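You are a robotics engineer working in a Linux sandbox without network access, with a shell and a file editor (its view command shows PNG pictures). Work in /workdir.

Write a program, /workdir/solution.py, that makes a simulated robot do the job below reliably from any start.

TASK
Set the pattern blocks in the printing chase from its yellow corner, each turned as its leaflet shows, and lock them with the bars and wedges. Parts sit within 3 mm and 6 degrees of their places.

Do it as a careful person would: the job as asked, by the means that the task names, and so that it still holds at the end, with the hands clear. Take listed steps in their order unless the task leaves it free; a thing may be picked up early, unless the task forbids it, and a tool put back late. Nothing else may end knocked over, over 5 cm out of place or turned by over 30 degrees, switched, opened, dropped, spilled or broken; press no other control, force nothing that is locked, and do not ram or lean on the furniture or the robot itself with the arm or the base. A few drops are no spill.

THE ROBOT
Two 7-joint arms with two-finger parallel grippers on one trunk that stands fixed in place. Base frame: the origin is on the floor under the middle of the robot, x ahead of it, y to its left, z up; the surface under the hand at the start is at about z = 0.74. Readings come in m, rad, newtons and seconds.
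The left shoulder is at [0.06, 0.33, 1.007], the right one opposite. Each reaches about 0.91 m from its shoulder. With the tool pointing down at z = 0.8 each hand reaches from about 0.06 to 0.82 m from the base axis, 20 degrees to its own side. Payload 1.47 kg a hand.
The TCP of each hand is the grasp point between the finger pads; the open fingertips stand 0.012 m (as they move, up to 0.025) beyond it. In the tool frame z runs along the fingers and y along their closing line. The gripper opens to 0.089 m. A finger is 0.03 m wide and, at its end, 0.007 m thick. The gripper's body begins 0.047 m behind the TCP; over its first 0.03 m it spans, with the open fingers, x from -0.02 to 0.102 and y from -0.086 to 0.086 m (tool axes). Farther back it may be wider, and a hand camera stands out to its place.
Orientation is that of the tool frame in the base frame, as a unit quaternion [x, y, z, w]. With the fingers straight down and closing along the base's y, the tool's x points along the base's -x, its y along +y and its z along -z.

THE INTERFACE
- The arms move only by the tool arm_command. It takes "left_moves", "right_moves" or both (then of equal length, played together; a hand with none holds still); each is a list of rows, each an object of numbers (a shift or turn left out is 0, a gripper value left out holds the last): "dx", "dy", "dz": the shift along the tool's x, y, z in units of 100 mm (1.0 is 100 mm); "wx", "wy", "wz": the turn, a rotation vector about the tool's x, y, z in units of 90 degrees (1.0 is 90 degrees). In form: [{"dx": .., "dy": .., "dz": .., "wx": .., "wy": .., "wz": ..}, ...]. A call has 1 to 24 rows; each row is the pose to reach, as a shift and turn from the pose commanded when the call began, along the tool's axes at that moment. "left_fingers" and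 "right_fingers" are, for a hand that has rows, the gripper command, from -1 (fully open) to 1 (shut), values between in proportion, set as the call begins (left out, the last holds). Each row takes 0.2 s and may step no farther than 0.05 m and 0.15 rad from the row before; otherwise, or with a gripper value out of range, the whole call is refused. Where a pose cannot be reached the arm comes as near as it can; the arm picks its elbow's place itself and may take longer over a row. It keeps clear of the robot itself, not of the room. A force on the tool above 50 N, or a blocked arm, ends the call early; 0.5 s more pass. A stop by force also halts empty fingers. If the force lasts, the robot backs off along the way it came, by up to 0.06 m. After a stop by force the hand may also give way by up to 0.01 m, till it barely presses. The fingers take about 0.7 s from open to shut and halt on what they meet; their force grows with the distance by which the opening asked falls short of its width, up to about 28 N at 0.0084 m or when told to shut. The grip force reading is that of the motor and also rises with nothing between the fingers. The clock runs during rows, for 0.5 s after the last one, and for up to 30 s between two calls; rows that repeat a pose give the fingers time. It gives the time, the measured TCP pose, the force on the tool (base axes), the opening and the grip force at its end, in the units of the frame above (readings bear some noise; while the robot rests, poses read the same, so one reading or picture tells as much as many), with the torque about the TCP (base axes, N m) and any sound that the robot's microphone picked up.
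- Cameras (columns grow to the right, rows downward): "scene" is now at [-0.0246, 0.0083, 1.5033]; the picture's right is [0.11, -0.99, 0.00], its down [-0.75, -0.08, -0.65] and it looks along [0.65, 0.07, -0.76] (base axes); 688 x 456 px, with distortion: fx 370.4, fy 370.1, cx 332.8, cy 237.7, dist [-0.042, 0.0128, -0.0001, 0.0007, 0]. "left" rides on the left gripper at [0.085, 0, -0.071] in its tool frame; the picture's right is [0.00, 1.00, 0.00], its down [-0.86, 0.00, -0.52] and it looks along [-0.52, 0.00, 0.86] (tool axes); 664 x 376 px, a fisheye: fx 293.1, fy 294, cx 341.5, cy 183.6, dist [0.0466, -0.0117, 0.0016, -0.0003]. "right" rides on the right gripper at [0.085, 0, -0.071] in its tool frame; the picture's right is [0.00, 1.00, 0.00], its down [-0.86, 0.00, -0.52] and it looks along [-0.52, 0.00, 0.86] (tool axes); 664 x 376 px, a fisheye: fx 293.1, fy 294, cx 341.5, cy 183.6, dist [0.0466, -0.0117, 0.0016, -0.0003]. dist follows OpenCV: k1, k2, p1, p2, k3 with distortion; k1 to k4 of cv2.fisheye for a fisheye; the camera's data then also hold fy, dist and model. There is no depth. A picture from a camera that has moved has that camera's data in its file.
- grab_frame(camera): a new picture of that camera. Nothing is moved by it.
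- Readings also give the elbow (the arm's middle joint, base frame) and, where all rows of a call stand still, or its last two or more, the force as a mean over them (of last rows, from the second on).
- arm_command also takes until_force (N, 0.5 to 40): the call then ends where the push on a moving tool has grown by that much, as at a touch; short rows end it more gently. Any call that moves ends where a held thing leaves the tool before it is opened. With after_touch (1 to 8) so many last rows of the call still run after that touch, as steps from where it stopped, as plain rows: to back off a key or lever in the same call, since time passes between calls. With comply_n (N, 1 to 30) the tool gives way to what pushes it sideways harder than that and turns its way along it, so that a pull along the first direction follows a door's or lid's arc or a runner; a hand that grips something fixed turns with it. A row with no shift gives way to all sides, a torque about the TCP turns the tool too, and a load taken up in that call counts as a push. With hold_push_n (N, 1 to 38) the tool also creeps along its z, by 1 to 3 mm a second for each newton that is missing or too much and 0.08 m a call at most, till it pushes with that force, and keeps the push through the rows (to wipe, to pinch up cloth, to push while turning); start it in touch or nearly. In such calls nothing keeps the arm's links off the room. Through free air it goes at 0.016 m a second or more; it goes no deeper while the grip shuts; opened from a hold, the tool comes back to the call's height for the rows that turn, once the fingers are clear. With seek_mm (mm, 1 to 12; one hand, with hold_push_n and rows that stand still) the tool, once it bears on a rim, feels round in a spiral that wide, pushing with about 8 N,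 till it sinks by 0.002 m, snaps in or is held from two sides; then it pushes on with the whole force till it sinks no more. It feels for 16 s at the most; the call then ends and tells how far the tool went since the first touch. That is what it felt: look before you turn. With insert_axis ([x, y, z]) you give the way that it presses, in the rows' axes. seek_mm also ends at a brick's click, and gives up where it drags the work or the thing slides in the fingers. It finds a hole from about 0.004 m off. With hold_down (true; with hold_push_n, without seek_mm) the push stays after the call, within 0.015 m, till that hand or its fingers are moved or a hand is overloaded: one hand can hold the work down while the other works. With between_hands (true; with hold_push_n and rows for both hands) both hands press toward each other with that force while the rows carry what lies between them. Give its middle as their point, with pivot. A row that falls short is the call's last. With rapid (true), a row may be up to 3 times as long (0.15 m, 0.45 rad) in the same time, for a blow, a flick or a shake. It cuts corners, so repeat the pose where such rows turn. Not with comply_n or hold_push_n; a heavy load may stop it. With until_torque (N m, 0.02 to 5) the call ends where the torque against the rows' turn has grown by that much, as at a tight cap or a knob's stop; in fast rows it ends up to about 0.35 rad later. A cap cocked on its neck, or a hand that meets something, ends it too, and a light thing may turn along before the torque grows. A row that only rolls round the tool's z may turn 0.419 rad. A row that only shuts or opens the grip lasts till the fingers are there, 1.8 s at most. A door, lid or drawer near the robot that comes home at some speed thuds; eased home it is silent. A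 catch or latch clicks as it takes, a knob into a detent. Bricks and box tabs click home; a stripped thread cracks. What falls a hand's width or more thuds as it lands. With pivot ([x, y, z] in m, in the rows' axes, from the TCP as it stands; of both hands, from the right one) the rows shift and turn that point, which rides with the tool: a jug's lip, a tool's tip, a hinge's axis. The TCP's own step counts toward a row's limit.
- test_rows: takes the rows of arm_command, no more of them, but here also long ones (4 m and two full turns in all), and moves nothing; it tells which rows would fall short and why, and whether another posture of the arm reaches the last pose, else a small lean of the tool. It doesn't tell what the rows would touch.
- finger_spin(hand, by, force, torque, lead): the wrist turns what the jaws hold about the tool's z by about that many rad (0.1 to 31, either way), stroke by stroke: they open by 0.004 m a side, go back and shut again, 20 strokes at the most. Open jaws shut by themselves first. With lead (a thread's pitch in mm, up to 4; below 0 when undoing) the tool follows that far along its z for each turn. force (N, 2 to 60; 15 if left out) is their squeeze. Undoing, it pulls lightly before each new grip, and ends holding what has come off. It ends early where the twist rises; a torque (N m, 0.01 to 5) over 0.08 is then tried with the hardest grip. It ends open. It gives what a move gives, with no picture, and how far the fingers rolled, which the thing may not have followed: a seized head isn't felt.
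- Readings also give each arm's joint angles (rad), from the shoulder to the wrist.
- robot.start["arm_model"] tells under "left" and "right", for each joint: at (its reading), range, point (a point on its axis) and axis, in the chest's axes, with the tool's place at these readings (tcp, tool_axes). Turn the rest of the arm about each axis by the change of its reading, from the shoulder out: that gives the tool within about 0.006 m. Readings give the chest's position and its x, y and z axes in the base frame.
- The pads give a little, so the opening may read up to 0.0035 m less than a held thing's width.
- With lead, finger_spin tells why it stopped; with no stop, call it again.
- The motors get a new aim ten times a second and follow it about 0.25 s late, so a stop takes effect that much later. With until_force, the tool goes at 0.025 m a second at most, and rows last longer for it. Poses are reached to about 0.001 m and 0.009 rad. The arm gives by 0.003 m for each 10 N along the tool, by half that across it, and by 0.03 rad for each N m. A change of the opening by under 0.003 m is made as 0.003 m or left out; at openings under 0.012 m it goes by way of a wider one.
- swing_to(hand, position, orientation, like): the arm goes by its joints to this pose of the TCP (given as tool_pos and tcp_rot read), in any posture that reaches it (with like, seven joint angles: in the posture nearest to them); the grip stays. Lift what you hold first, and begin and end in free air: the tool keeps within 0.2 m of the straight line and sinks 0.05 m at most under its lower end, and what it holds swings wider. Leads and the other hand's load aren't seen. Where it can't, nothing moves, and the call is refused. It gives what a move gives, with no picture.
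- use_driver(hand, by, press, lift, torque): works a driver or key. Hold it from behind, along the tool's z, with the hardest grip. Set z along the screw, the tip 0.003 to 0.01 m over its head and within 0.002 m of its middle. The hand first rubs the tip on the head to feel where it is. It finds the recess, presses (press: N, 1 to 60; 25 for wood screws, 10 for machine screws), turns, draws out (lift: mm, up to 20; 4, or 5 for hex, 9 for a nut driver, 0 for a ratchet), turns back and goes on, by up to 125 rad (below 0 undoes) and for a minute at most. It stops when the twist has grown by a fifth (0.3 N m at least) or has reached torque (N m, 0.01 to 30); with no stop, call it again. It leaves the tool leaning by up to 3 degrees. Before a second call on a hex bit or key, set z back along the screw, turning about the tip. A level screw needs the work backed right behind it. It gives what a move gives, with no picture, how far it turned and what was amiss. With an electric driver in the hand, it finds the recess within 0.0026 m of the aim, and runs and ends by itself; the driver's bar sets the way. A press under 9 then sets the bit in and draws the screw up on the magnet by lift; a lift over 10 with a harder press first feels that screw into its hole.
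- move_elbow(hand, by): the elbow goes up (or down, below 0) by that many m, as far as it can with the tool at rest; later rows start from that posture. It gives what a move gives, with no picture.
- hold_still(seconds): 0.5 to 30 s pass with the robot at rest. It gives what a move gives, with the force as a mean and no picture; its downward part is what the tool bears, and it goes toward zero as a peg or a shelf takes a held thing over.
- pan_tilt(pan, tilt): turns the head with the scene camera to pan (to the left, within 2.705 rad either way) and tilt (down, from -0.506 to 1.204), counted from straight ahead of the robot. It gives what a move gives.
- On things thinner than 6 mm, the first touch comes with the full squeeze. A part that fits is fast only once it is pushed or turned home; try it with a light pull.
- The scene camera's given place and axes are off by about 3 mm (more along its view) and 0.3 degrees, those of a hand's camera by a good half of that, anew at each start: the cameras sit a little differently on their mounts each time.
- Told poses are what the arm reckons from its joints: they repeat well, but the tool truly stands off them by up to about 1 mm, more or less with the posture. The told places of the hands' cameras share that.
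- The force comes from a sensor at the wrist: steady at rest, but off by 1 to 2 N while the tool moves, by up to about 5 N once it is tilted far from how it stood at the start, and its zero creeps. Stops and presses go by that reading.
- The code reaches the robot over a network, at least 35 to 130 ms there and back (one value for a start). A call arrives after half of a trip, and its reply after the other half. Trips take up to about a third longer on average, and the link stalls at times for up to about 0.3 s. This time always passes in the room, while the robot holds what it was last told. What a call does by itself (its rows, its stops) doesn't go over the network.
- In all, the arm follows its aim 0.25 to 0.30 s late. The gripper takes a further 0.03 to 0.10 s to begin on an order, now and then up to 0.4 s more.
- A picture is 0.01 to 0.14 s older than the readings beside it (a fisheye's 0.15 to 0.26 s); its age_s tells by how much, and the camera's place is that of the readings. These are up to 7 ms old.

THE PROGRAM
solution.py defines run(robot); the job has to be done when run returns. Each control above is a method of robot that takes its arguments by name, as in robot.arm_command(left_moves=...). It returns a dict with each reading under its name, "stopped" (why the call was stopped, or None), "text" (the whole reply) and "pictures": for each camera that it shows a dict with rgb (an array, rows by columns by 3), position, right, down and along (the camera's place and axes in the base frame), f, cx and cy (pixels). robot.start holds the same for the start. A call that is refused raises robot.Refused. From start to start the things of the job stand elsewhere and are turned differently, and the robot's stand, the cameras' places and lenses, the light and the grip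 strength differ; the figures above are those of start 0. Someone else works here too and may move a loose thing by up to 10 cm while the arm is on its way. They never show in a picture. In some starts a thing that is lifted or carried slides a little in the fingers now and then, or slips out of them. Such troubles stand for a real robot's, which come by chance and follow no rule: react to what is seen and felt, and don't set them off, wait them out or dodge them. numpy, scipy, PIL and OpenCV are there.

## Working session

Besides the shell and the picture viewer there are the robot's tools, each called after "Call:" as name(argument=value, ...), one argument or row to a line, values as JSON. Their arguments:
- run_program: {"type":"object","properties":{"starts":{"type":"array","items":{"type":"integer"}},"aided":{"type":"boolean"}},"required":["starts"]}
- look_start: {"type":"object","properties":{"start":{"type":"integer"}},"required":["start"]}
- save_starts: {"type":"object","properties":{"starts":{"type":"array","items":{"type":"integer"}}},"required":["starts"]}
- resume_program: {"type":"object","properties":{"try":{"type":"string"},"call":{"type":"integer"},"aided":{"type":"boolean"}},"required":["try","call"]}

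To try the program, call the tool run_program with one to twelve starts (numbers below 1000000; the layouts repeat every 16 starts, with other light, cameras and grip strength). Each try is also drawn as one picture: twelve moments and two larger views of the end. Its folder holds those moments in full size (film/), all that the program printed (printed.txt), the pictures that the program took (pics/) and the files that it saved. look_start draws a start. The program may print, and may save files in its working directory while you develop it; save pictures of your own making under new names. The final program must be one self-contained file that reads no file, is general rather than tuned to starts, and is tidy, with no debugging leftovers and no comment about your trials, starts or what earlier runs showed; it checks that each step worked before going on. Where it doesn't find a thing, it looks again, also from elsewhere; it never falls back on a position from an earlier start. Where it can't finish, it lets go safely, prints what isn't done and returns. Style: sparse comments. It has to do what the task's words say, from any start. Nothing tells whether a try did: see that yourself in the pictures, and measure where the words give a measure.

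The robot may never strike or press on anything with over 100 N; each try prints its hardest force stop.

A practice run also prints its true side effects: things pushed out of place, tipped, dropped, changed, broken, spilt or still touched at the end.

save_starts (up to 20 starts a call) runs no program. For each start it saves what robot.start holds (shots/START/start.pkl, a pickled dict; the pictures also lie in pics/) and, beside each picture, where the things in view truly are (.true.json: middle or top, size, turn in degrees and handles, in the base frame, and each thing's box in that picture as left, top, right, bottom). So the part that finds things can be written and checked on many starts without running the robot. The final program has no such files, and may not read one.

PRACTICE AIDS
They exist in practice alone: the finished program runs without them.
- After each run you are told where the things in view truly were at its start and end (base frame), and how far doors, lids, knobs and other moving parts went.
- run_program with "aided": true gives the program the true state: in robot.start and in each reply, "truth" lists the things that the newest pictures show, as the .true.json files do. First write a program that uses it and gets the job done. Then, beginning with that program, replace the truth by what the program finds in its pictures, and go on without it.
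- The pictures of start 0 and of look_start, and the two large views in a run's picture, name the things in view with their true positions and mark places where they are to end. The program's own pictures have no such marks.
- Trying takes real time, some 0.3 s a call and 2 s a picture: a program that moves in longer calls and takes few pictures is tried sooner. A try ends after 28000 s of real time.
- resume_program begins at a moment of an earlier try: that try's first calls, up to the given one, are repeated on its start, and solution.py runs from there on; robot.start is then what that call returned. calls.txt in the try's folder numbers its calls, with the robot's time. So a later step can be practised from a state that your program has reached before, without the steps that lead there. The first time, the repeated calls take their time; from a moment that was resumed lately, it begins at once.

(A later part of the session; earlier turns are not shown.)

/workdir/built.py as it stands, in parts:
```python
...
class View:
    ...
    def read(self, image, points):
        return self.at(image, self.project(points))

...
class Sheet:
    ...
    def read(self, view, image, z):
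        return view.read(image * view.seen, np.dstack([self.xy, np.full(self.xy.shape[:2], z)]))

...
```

View /workdir/v/a.png

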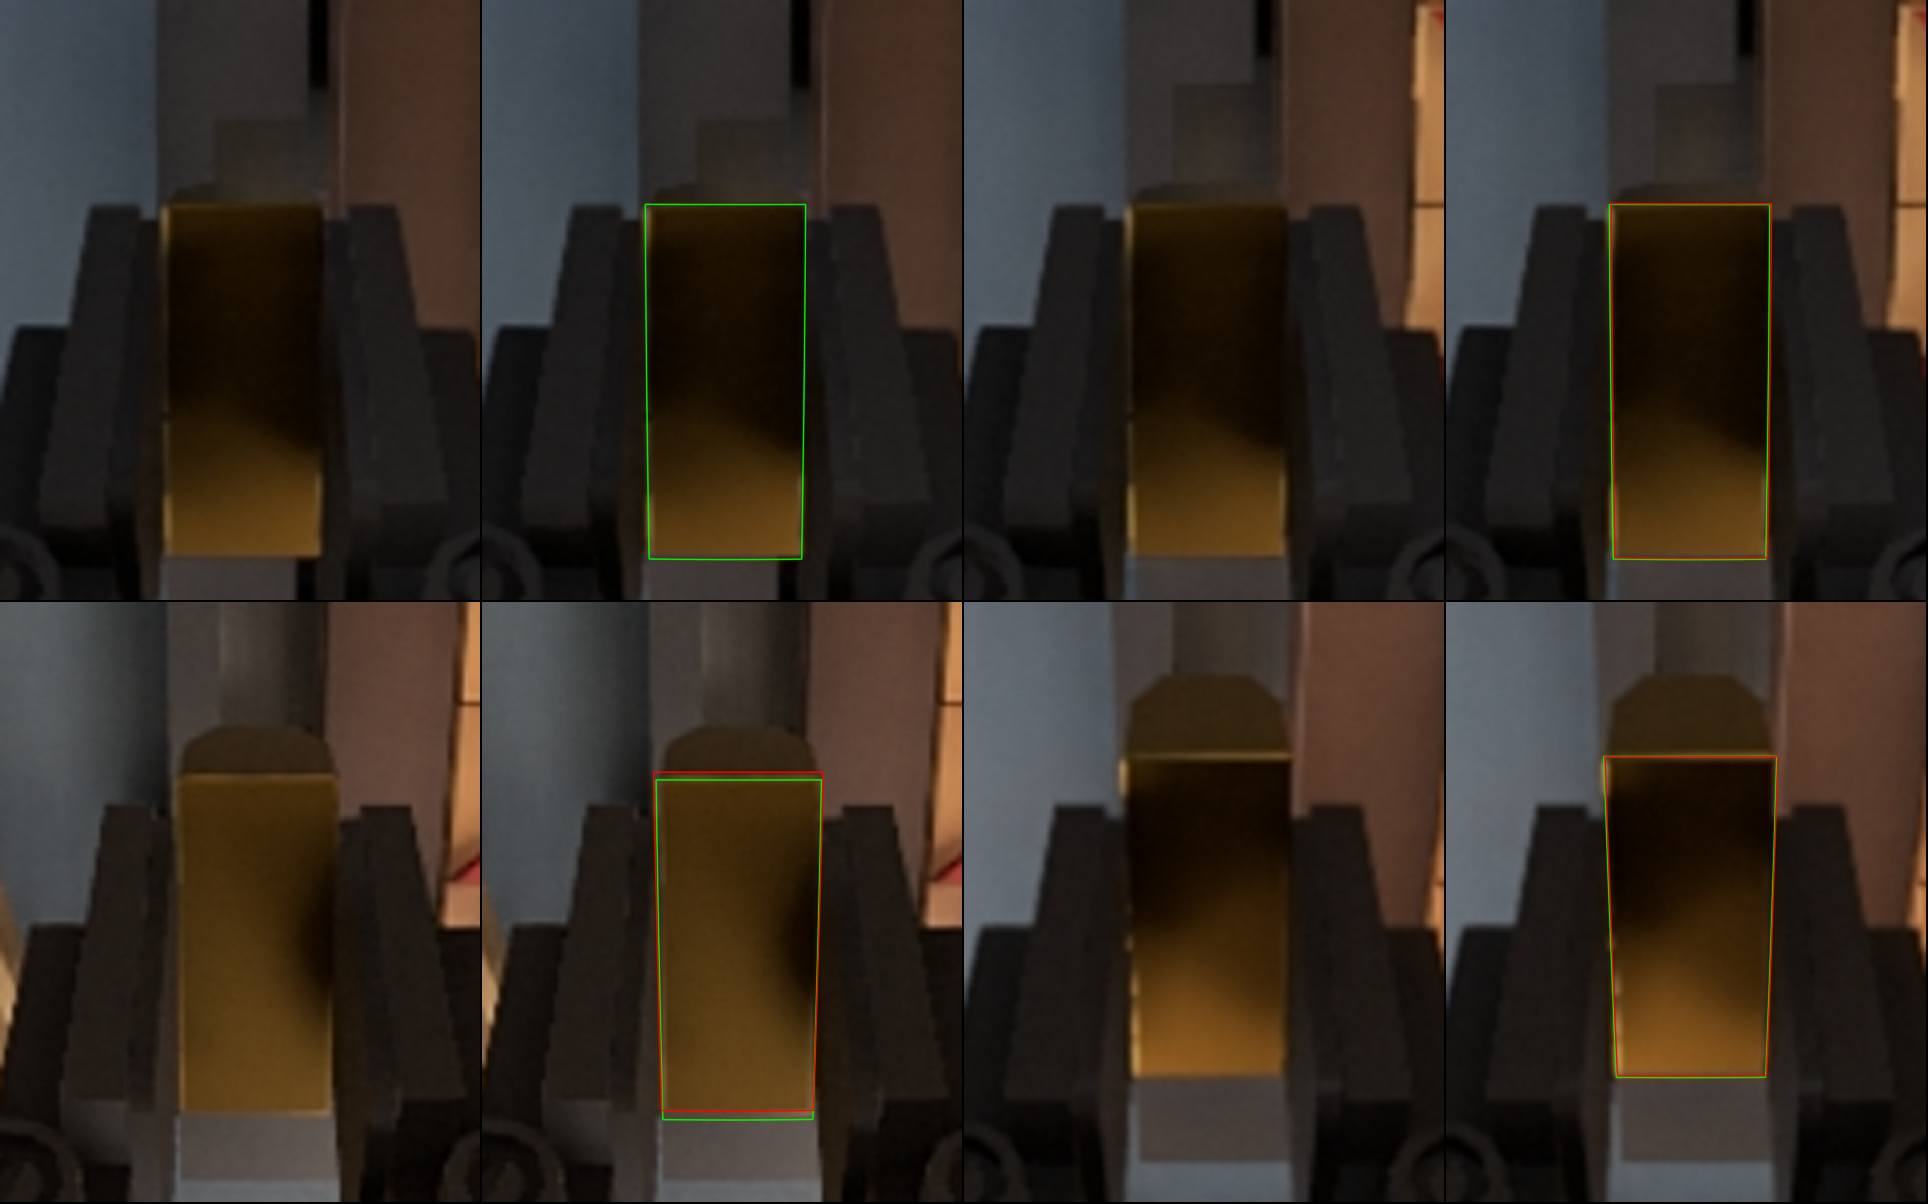

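```bash
cd /workdir && grep -h "grip wedge\|grip None" runs/01[456]_*/log.txt | sed 's/.*fit (//; s/).*//' | sort | awk '{printf "%s ", $0}' | cut -c1-900; echo; awk 'length>120' src/*.py | wc -l; awk 'length>130' src/*.py | wc -l; sed -n 165,174p src/e_bench.py; sed -n 1,55p src/e_fallen.py; python3 -m pyflakes solution.py | head; which black ruff pylint flake8
```

```text
0.23,1.00 0.32,1.00 0.36,1.00 0.37,1.00 0.38,1.00 0.41,1.00 0.43,1.00 0.44,1.00 0.44,1.00 0.49,1.00 0.51,1.00 0.57,1.00 0.62,0.62 0.67,0.80 0.68,0.85 0.72,0.74 0.72,0.77 0.75,0.81 0.75,0.88 0.77,0.88 0.79,0.79 0.79,0.80 0.79,0.84 0.79,0.86 0.80,0.80 0.80,0.83 0.80,0.84 0.80,0.85 0.83,0.85 0.83,0.86 0.85,0.85 0.85,0.85 0.85,0.96 0.86,0.86 0.86,0.86 0.88,0.88 0.88,0.88 0.88,0.88 0.88,0.88 0.88,0.94 0.89,0.89 0.89,0.89 0.90,0.90 0.90,0.91 0.90,0.91 0.90,0.93 0.91,0.91 0.91,0.91 0.91,0.91 0.91,0.93 0.91,0.96 0.94,0.94 0.96,0.96 0.99,0.99 [466 793]   grip None (0.47,0.42,0.44,0.46,0.53,0.32,0.22,0.44,0.37 [70 128]   grip None (np.float64(0.358974358974359 

47
11
def gone(view, part, radius):
    """Whether a picture shows plainly that a part is no longer where it was."""
    if part.kind in BLOCKS:
        spots = motif_outlines(part.kind)[-1]
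        spots = (spots + spots[::-1]) / 2 if part.kind == "ring" else (spots + spots.mean(0)) / 2
    else:
        spots = np.outer(np.linspace(-0.4, 0.4, 9), [part.size[0], 0])
    spots = part.pose(np.c_[spots, np.full(len(spots), part.size[2])])
    seen = (view.read(view.seen, spots) > 0.99) & (np.linalg.norm((spots - view.pose.p)[:, :2], axis=1) < 0.8 * radius)
    return seen.mean() > 0.6 and view.read(view.colour(part.kind), spots)[seen].mean() < 0.2


class Solid:
    """A part's body about its middle: corners, planes, and edges with the two planes that meet there."""

    def __init__(self, kind):
        length, a, b = np.array([*SIZE[kind][:2], body_height(kind)]) / 2 - BEVEL
        foot = [(-a, -b), (a, -b)]
        if kind == "wedge":
            foot = [(-a, WEDGE_TAPER - b), (-WEDGE_FOOT / 2, -b), (WEDGE_FOOT / 2, -b), (a, WEDGE_TAPER - b)]
        section = np.array(foot + [(a, b), (-a, b)])
        n, run = len(section), np.roll(section, -1, 0) - section
        self.corners = np.vstack([np.c_[np.full(n, x), section] for x in (-length, length)])
        self.normals = np.vstack([unit(np.c_[np.zeros(n), run[:, 1], -run[:, 0]]), [(-1, 0, 0), (1, 0, 0)]])
        self.depths = (self.normals @ self.corners.T).max(1)
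        edges = [(i, i + n, i, (i - 1) % n) for i in range(n)]
        edges += [(i + end * n, (i + 1) % n + end * n, i, n + end) for end in (0, 1) for i in range(n)]
        self.edges, self.shares, self.weights = [], [], []
        for edge in edges:
            span = np.linalg.norm(self.corners[edge[0]] - self.corners[edge[1]])
            count = int(np.clip(span / (8 * MM), 2, 9))
            self.edges += [edge] * count
            self.shares += list((np.arange(count) + 0.5) / count)
            self.weights += [np.sqrt(span) / count] * count
        self.edges, self.shares = np.array(self.edges).T, np.array(self.shares)[:, None]
        self.total = np.linalg.norm(self.along_edges(self.corners[None])[1][0], axis=1) ** 0.5 @ self.weights

    def along_edges(self, corners):
        a, b = corners[:, self.edges[0]], corners[:, self.edges[1]]
        return a + self.shares * (b - a), b - a


class Search:
    """Looks for a part that may lie anyhow, by its edges and colour in several pictures of a place.

    It may lie on parts that were seen there `earlier` and that it now hides."""
    LEVEL, BINS = 0.765, 8

    def __init__(self, views, place, bench, earlier):
        self.views, self.bench, self.earlier = views, bench, earlier
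        self.sheet = Sheet(place[:2] - 0.22, place[:2] + 0.22, 0.9 * MM)
        self.random = np.random.default_rng(0)
        self.seen = [self.sheet.read(view, view.seen, self.LEVEL) > 0.99 for view in views]
        self.ridges = [self.edge_maps(view) for view in views]

    def edge_maps(self, view):
        """For three degrees of blur and each direction, how plainly an edge runs that way."""
        points = np.dstack([self.sheet.xy, np.full(self.sheet.xy.shape[:2], self.LEVEL)])
        image = cv2.GaussianBlur(np.log(view.read(view.rgb, points) + 25), (0, 0), 0.9)
        gy, gx = np.gradient(image, axis=(0, 1))
        slopes = [np.linalg.norm(gy * np.cos(t) - gx * np.sin(t), axis=2) for t in np.arange(self.BINS) * np.pi / self.BINS]
        maps = []
        for slope, crosswise in zip(slopes, np.roll(slopes, self.BINS // 2, 0)):
            ridge = np.maximum(slope - 0.5 * crosswise - 0.6 * cv2.GaussianBlur(slope, (0, 0), 2.5), 0).astype(np.float32)
            ridge = 0.75 * ridge / (ridge + 0.012) + 0.25 * ridge / (cv2.dilate(ridge, np.ones((5, 5))) + 0.01)
python3.13: No module named pyflakes
which: no black in (/usr/local/sbin:/usr/local/bin:/usr/sbin:/usr/bin:/sbin:/bin)
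which: no ruff in (/usr/local/sbin:/usr/local/bin:/usr/sbin:/usr/bin:/sbin:/bin)
which: no pylint in (/usr/local/sbin:/usr/local/bin:/usr/sbin:/usr/bin:/sbin:/bin)
which: no flake8 in (/usr/local/sbin:/usr/local/bin:/usr/sbin:/usr/bin:/sbin:/bin)
```

```bash
cd /workdir && cat src/[a-z]_*.py > /tmp/all.py && python3 - <<'EOF'
import ast, re, collections
src=open('/tmp/all.py').read(); t=ast.parse(src)
names=collections.Counter(re.findall(r"[A-Za-z_]\w*", src))
for n in ast.walk(t):
    if isinstance(n,(ast.FunctionDef,ast.ClassDef)) and names[n.name]<2 and not n.name.startswith('__'): print('unused def',n.name)
    if isinstance(n,ast.Name) and isinstance(n.ctx,ast.Store) and names[n.id]<2: print('unused name',n.id)
    if isinstance(n,ast.Attribute) and isinstance(n.ctx,ast.Store):
        if len(re.findall(r"\."+n.attr+r"\b",src))<2: print('unused attr',n.attr)
    if isinstance(n,ast.FunctionDef):
        loads={x.id for x in ast.walk(n) if isinstance(x,ast.Name) and isinstance(x.ctx,ast.Load)}
        st={x.id for x in ast.walk(n) if isinstance(x,ast.Name) and isinstance(x.ctx,ast.Store)}|{a.arg for a in n.args.args}
        for s in st-loads-{'_','self'}: print('unused local',n.name,s)
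EOF
grep -n '.\{121,\}' src/*.py | sed 's/^src\///' ; grep -n "View(\|mount" src/*.py | cut -c1-150
```

```text
unused local move angle
unused attr force
a_model.py:148:FACES_UP = [spin(turn) for turn in np.array([(0, 0, 0), (90, 0, 0), (-90, 0, 0), (180, 0, 0), (0, 90, 0), (0, -90, 0)]) * DEG]
a_model.py:218:    return np.interp(opening / MM, [0, 13, 22, 36, 45, 53, 67, 89], [25.1, 25.4, 25.3, 24.6, 23.6, 22.4, 19.4, 12.3]) * MM
a_model.py:235:            (0.102, 0.02, -0.055), (0.11, 0.02, -0.085), (-0.06, 0.03, -0.10), (0.05, 0.06, -0.17), (-0.05, 0.06, -0.17)]
a_model.py:250:    link = [(x, y, z) for x in (-13, 13) for y, z in ((half, tip - 42), (half + 17, tip - 37), (max(half + 40, 58), -50), (half, -50))]
c_fit.py:151:        scores = np.array([sum(cv2.filter2D(layer, -1, weight * self.stamp(outlines, yaw, radius), borderType=cv2.BORDER_CONSTANT)
d_find.py:42:    white = sheet.read(view, ramp(brightness(view, sheet), 0.1, 0.35) * ramp(np.abs(view.red - view.blue), 0.25, 0.15), TABLE)
d_find.py:86:        for score, guess in sheet.search([(layer, inside, 1), (layer, around, -1)], yaws * DEG, 0.42, 0.85 * SIZE[kind][:2], 12):
d_find.py:106:        pose, support, _ = fit_edges(view, shape, guess, (MM, 0.3 * MM, MM, 0, 1.5 * DEG, 0), axes=axes, spacing=1.5 * MM)
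e_bench.py:32:        return TRAY_FLOOR if any((np.abs(tray.inverse()(point)[:2]) < TRAY_HALF).all() for tray in self.trays) else TABLE
e_bench.py:94:        pose, support, visible = fit_best(view, shape_with(self.seated), guesses, (3 * MM, 3 * MM, 1.5 * MM, 0, 0, 2 * DEG),
e_bench.py:128:                ends = part.top + np.outer([-1, 0, 1], pose.R[:, 0]) * (part.size[0] / 2 + (8 if part.kind == "wedge" else 2) * MM)
e_bench.py:145:        fits = [fit_edges(view, shape_of(part.kind), part.pose, np.array(FLAT) / 10, (2, 2), boxes)[1:] for view in views]
e_fallen.py:51:        slopes = [np.linalg.norm(gy * np.cos(t) - gx * np.sin(t), axis=2) for t in np.arange(self.BINS) * np.pi / self.BINS]
e_fallen.py:54:            ridge = np.maximum(slope - 0.5 * crosswise - 0.6 * cv2.GaussianBlur(slope, (0, 0), 2.5), 0).astype(np.float32)
e_fallen.py:77:        """How well poses suit the pictures, without sinking into the ground or floating over all that they may rest on."""
e_fallen.py:86:            weights = (facing[:, solid.edges[2]] | facing[:, solid.edges[3]]) * seen[at] * np.linalg.norm(runs, axis=2) ** 0.5
e_fallen.py:101:        leans = random.uniform(0, 45 * DEG, n) * (random.random(n) < 0.6) * (1 - 0.6 * (kind == "bar") * np.abs(np.sin(hinges)))
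e_fallen.py:102:        R = spin(np.outer(random.uniform(0, 2 * np.pi, n), UP)) @ spin(np.c_[np.cos(hinges), np.sin(hinges), 0 * leans] * leans[:, None]) @ R
e_fallen.py:123:        """Evidence that a block's top bears its relief: above zero where colour shows there, below where it is plain."""
e_fallen.py:138:        colours = [self.sheet.read(view, np.max([view.colour(name) for name in names], 0), self.LEVEL) for view in self.views]
e_fallen.py:139:        judge = functools.partial(self.score, solid, colours, cv2.erode(grounds[0], np.ones((5, 5))), cv2.dilate(grounds[1], np.ones((9, 9))))
e_fallen.py:140:        likely = cv2.blur(sum(colours) / (sum(self.seen) + 0.5), (15, 15)) ** 3 * np.where(grounds[0] > CHASE_TOP + MM, 0.3, 1)
e_fallen.py:145:        R, p, _ = self.climb(judge, *self.scatter(kind, solid, grounds, places), [(0, 150, 10, 3, 7), (1, 50, 20, 2, 5), (2, 20, 40, 1.2, 3)])
e_fallen.py:148:        ways = [Box(kind, Pose(p[0], R[0] @ face) * Pose(-UP * body_height(kind) / 2)) for face in (FACES_UP[0], FACES_UP[3])]
f_hand.py:76:        return [Pose(a.p + t * (b.p - a.p), spin((heading(a) + t * turn) * UP) @ first @ spin(t * lean)) for t in shares]
f_hand.py:98:        row = re.search(r"fall short: rows? (\d+)", self.call("test_rows", **self.rows([pose for pose, _ in legs]))["text"])
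f_hand.py:125:            size = max(distance / 0.04, np.hypot(turn, apart(last.turned(self.swivel(last, goal) * UP), goal)[1]) / 0.135)
f_hand.py:137:        shares = np.union1d(1 - marks / max(distance, 1e-9), np.linspace(1, 0, int(angle / (2 * DEG)) + 1, endpoint=False))
f_hand.py:157:        camera = Pose(np.median([c.p for c in self.camera], 0), Rotation.from_matrix([c.R for c in self.camera]).mean().as_matrix())
g_plan.py:146:        return max((min(spare / 2 - 0.5 * MM, shut, clearance(tool(finger_points(grip.width + spare)), boxes)), grip.width + spare)
g_plan.py:156:        room = min(clearance(tool(finger_points(opening)), boxes) for tool in tools for opening in (width, width + 5 * MM))
g_plan.py:157:        return min(room, self.leaflet_room(tools[0], width + 5 * MM) - 6 * MM), tools + [self.over(kind, steps[0].pose, grip)]
g_plan.py:183:                    best[index, hand] = max(best.get((index, hand), (-np.inf,)), (merit, place), key=lambda pair: pair[0])
g_plan.py:203:                    plans.append(Plan(merit + ease + min(rooms[index], 3 * MM) / (2 * MM) - effort, hand, part, grip, place, slot))
g_plan.py:240:        plans = [self.transfer([part], self.placings(part.kind, self.spots(part.kind), None, self.hands)) for part in parts]
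g_plan.py:250:            rooms.append((min(spare / 2 - MM, clearance(points, boxes), points[:, 2].min() - part.bottom), grip.width + spare))
g_plan.py:257:        kind, boxes, spot, plans = part.kind, self.bench.rims() + self.bench.others(part), self.free_spot(part.kind, part), []
g_plan.py:268:                fit = [(merit, grip) for merit, grip in picks if (rest * grip.pose)(finger_points(grip.width + 8 * MM))[:, 2].min() > 1.5 * MM]
g_plan.py:273:                        plans += self.layings(part, grip, rest, spot, merit + 6 * turn[2, 2] - 20 * Box(kind, rest).centre[2], boxes)
g_plan.py:293:        """The best hand and pose for work with shut fingers; `place_tool` gives poses and merits for a turn of the tool."""
g_plan.py:301:                            options.append((merit + ease - abs(tilt - ideal_tilt) - 3 * self.effort(hand, tools[0]), hand, tools))
g_plan.py:351:            vias = [tool.shifted(pull * unit((hand.shoulder - tool.p) * [1, 0.5, 0])) for tool in (start, goal)] * (pull > 0)
h_job.py:129:        spots = sorted([spot for spot in spots if self.bench.on_table(spot, -0.05)], key=lambda spot: level_distance(spot, place))
h_job.py:290:        self.travel(hand, raised(tool, points, self.bench.carry), raised(tool, points, SKIM + 4 * MM), opening=0, rest=1)
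h_job.py:305:        """The longer distance that a block has yet to go toward the yellow corner, with the chase's axis along which it lags."""
h_job.py:311:        line = [other for other in self.bench.seated + [slot] if np.linalg.norm(np.cross(other.pose.p - slot.pose.p, axis)) < MM]
h_job.py:385:        place = max(places, key=lambda place: (self.planner.ease(hand, [place * hand.grip]) or -9) - 0.3 * abs(hand.twist(place * hand.grip)))
src/b_view.py:10:    """One picture with its camera. `cast` is the camera's colour cast, `mount` the error of its mounting."""
src/b_view.py:12:    def __init__(self, picture, cast=(0, 0), mount=Pose()):
src/b_view.py:15:        self.pose = Pose(picture["position"], axes) * mount
src/c_fit.py:87:    def moved(amounts):
src/c_fit.py:88:        step = amounts @ basis
src/d_find.py:5:    view, sheet = View(picture), Sheet((0.3, -0.45), (0.7, 0.45), 5 * MM)
src/d_find.py:14:def mounting(view, tool, opening):
src/d_find.py:15:    """The error of a hand camera's mounting, from where the open finger pads show in its picture."""
src/f_hand.py:23:        self.cast, self.mounts, self.camera = None, [], []
src/f_hand.py:155:        view = View(picture, self.cast)
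src/f_hand.py:159:        if self.opening > OPEN - MM and len(self.mounts) < 7:
src/f_hand.py:160:            mount = mounting(view, view.tool, OPEN)
src/f_hand.py:161:            self.mounts += [mount.p] if mount else []
src/f_hand.py:162:        view.pose = view.pose * Pose(np.median(self.mounts, 0) if self.mounts else (0, 0, 0))
src/h_job.py:65:                return Bench(View(picture, colour_cast(picture)))
```

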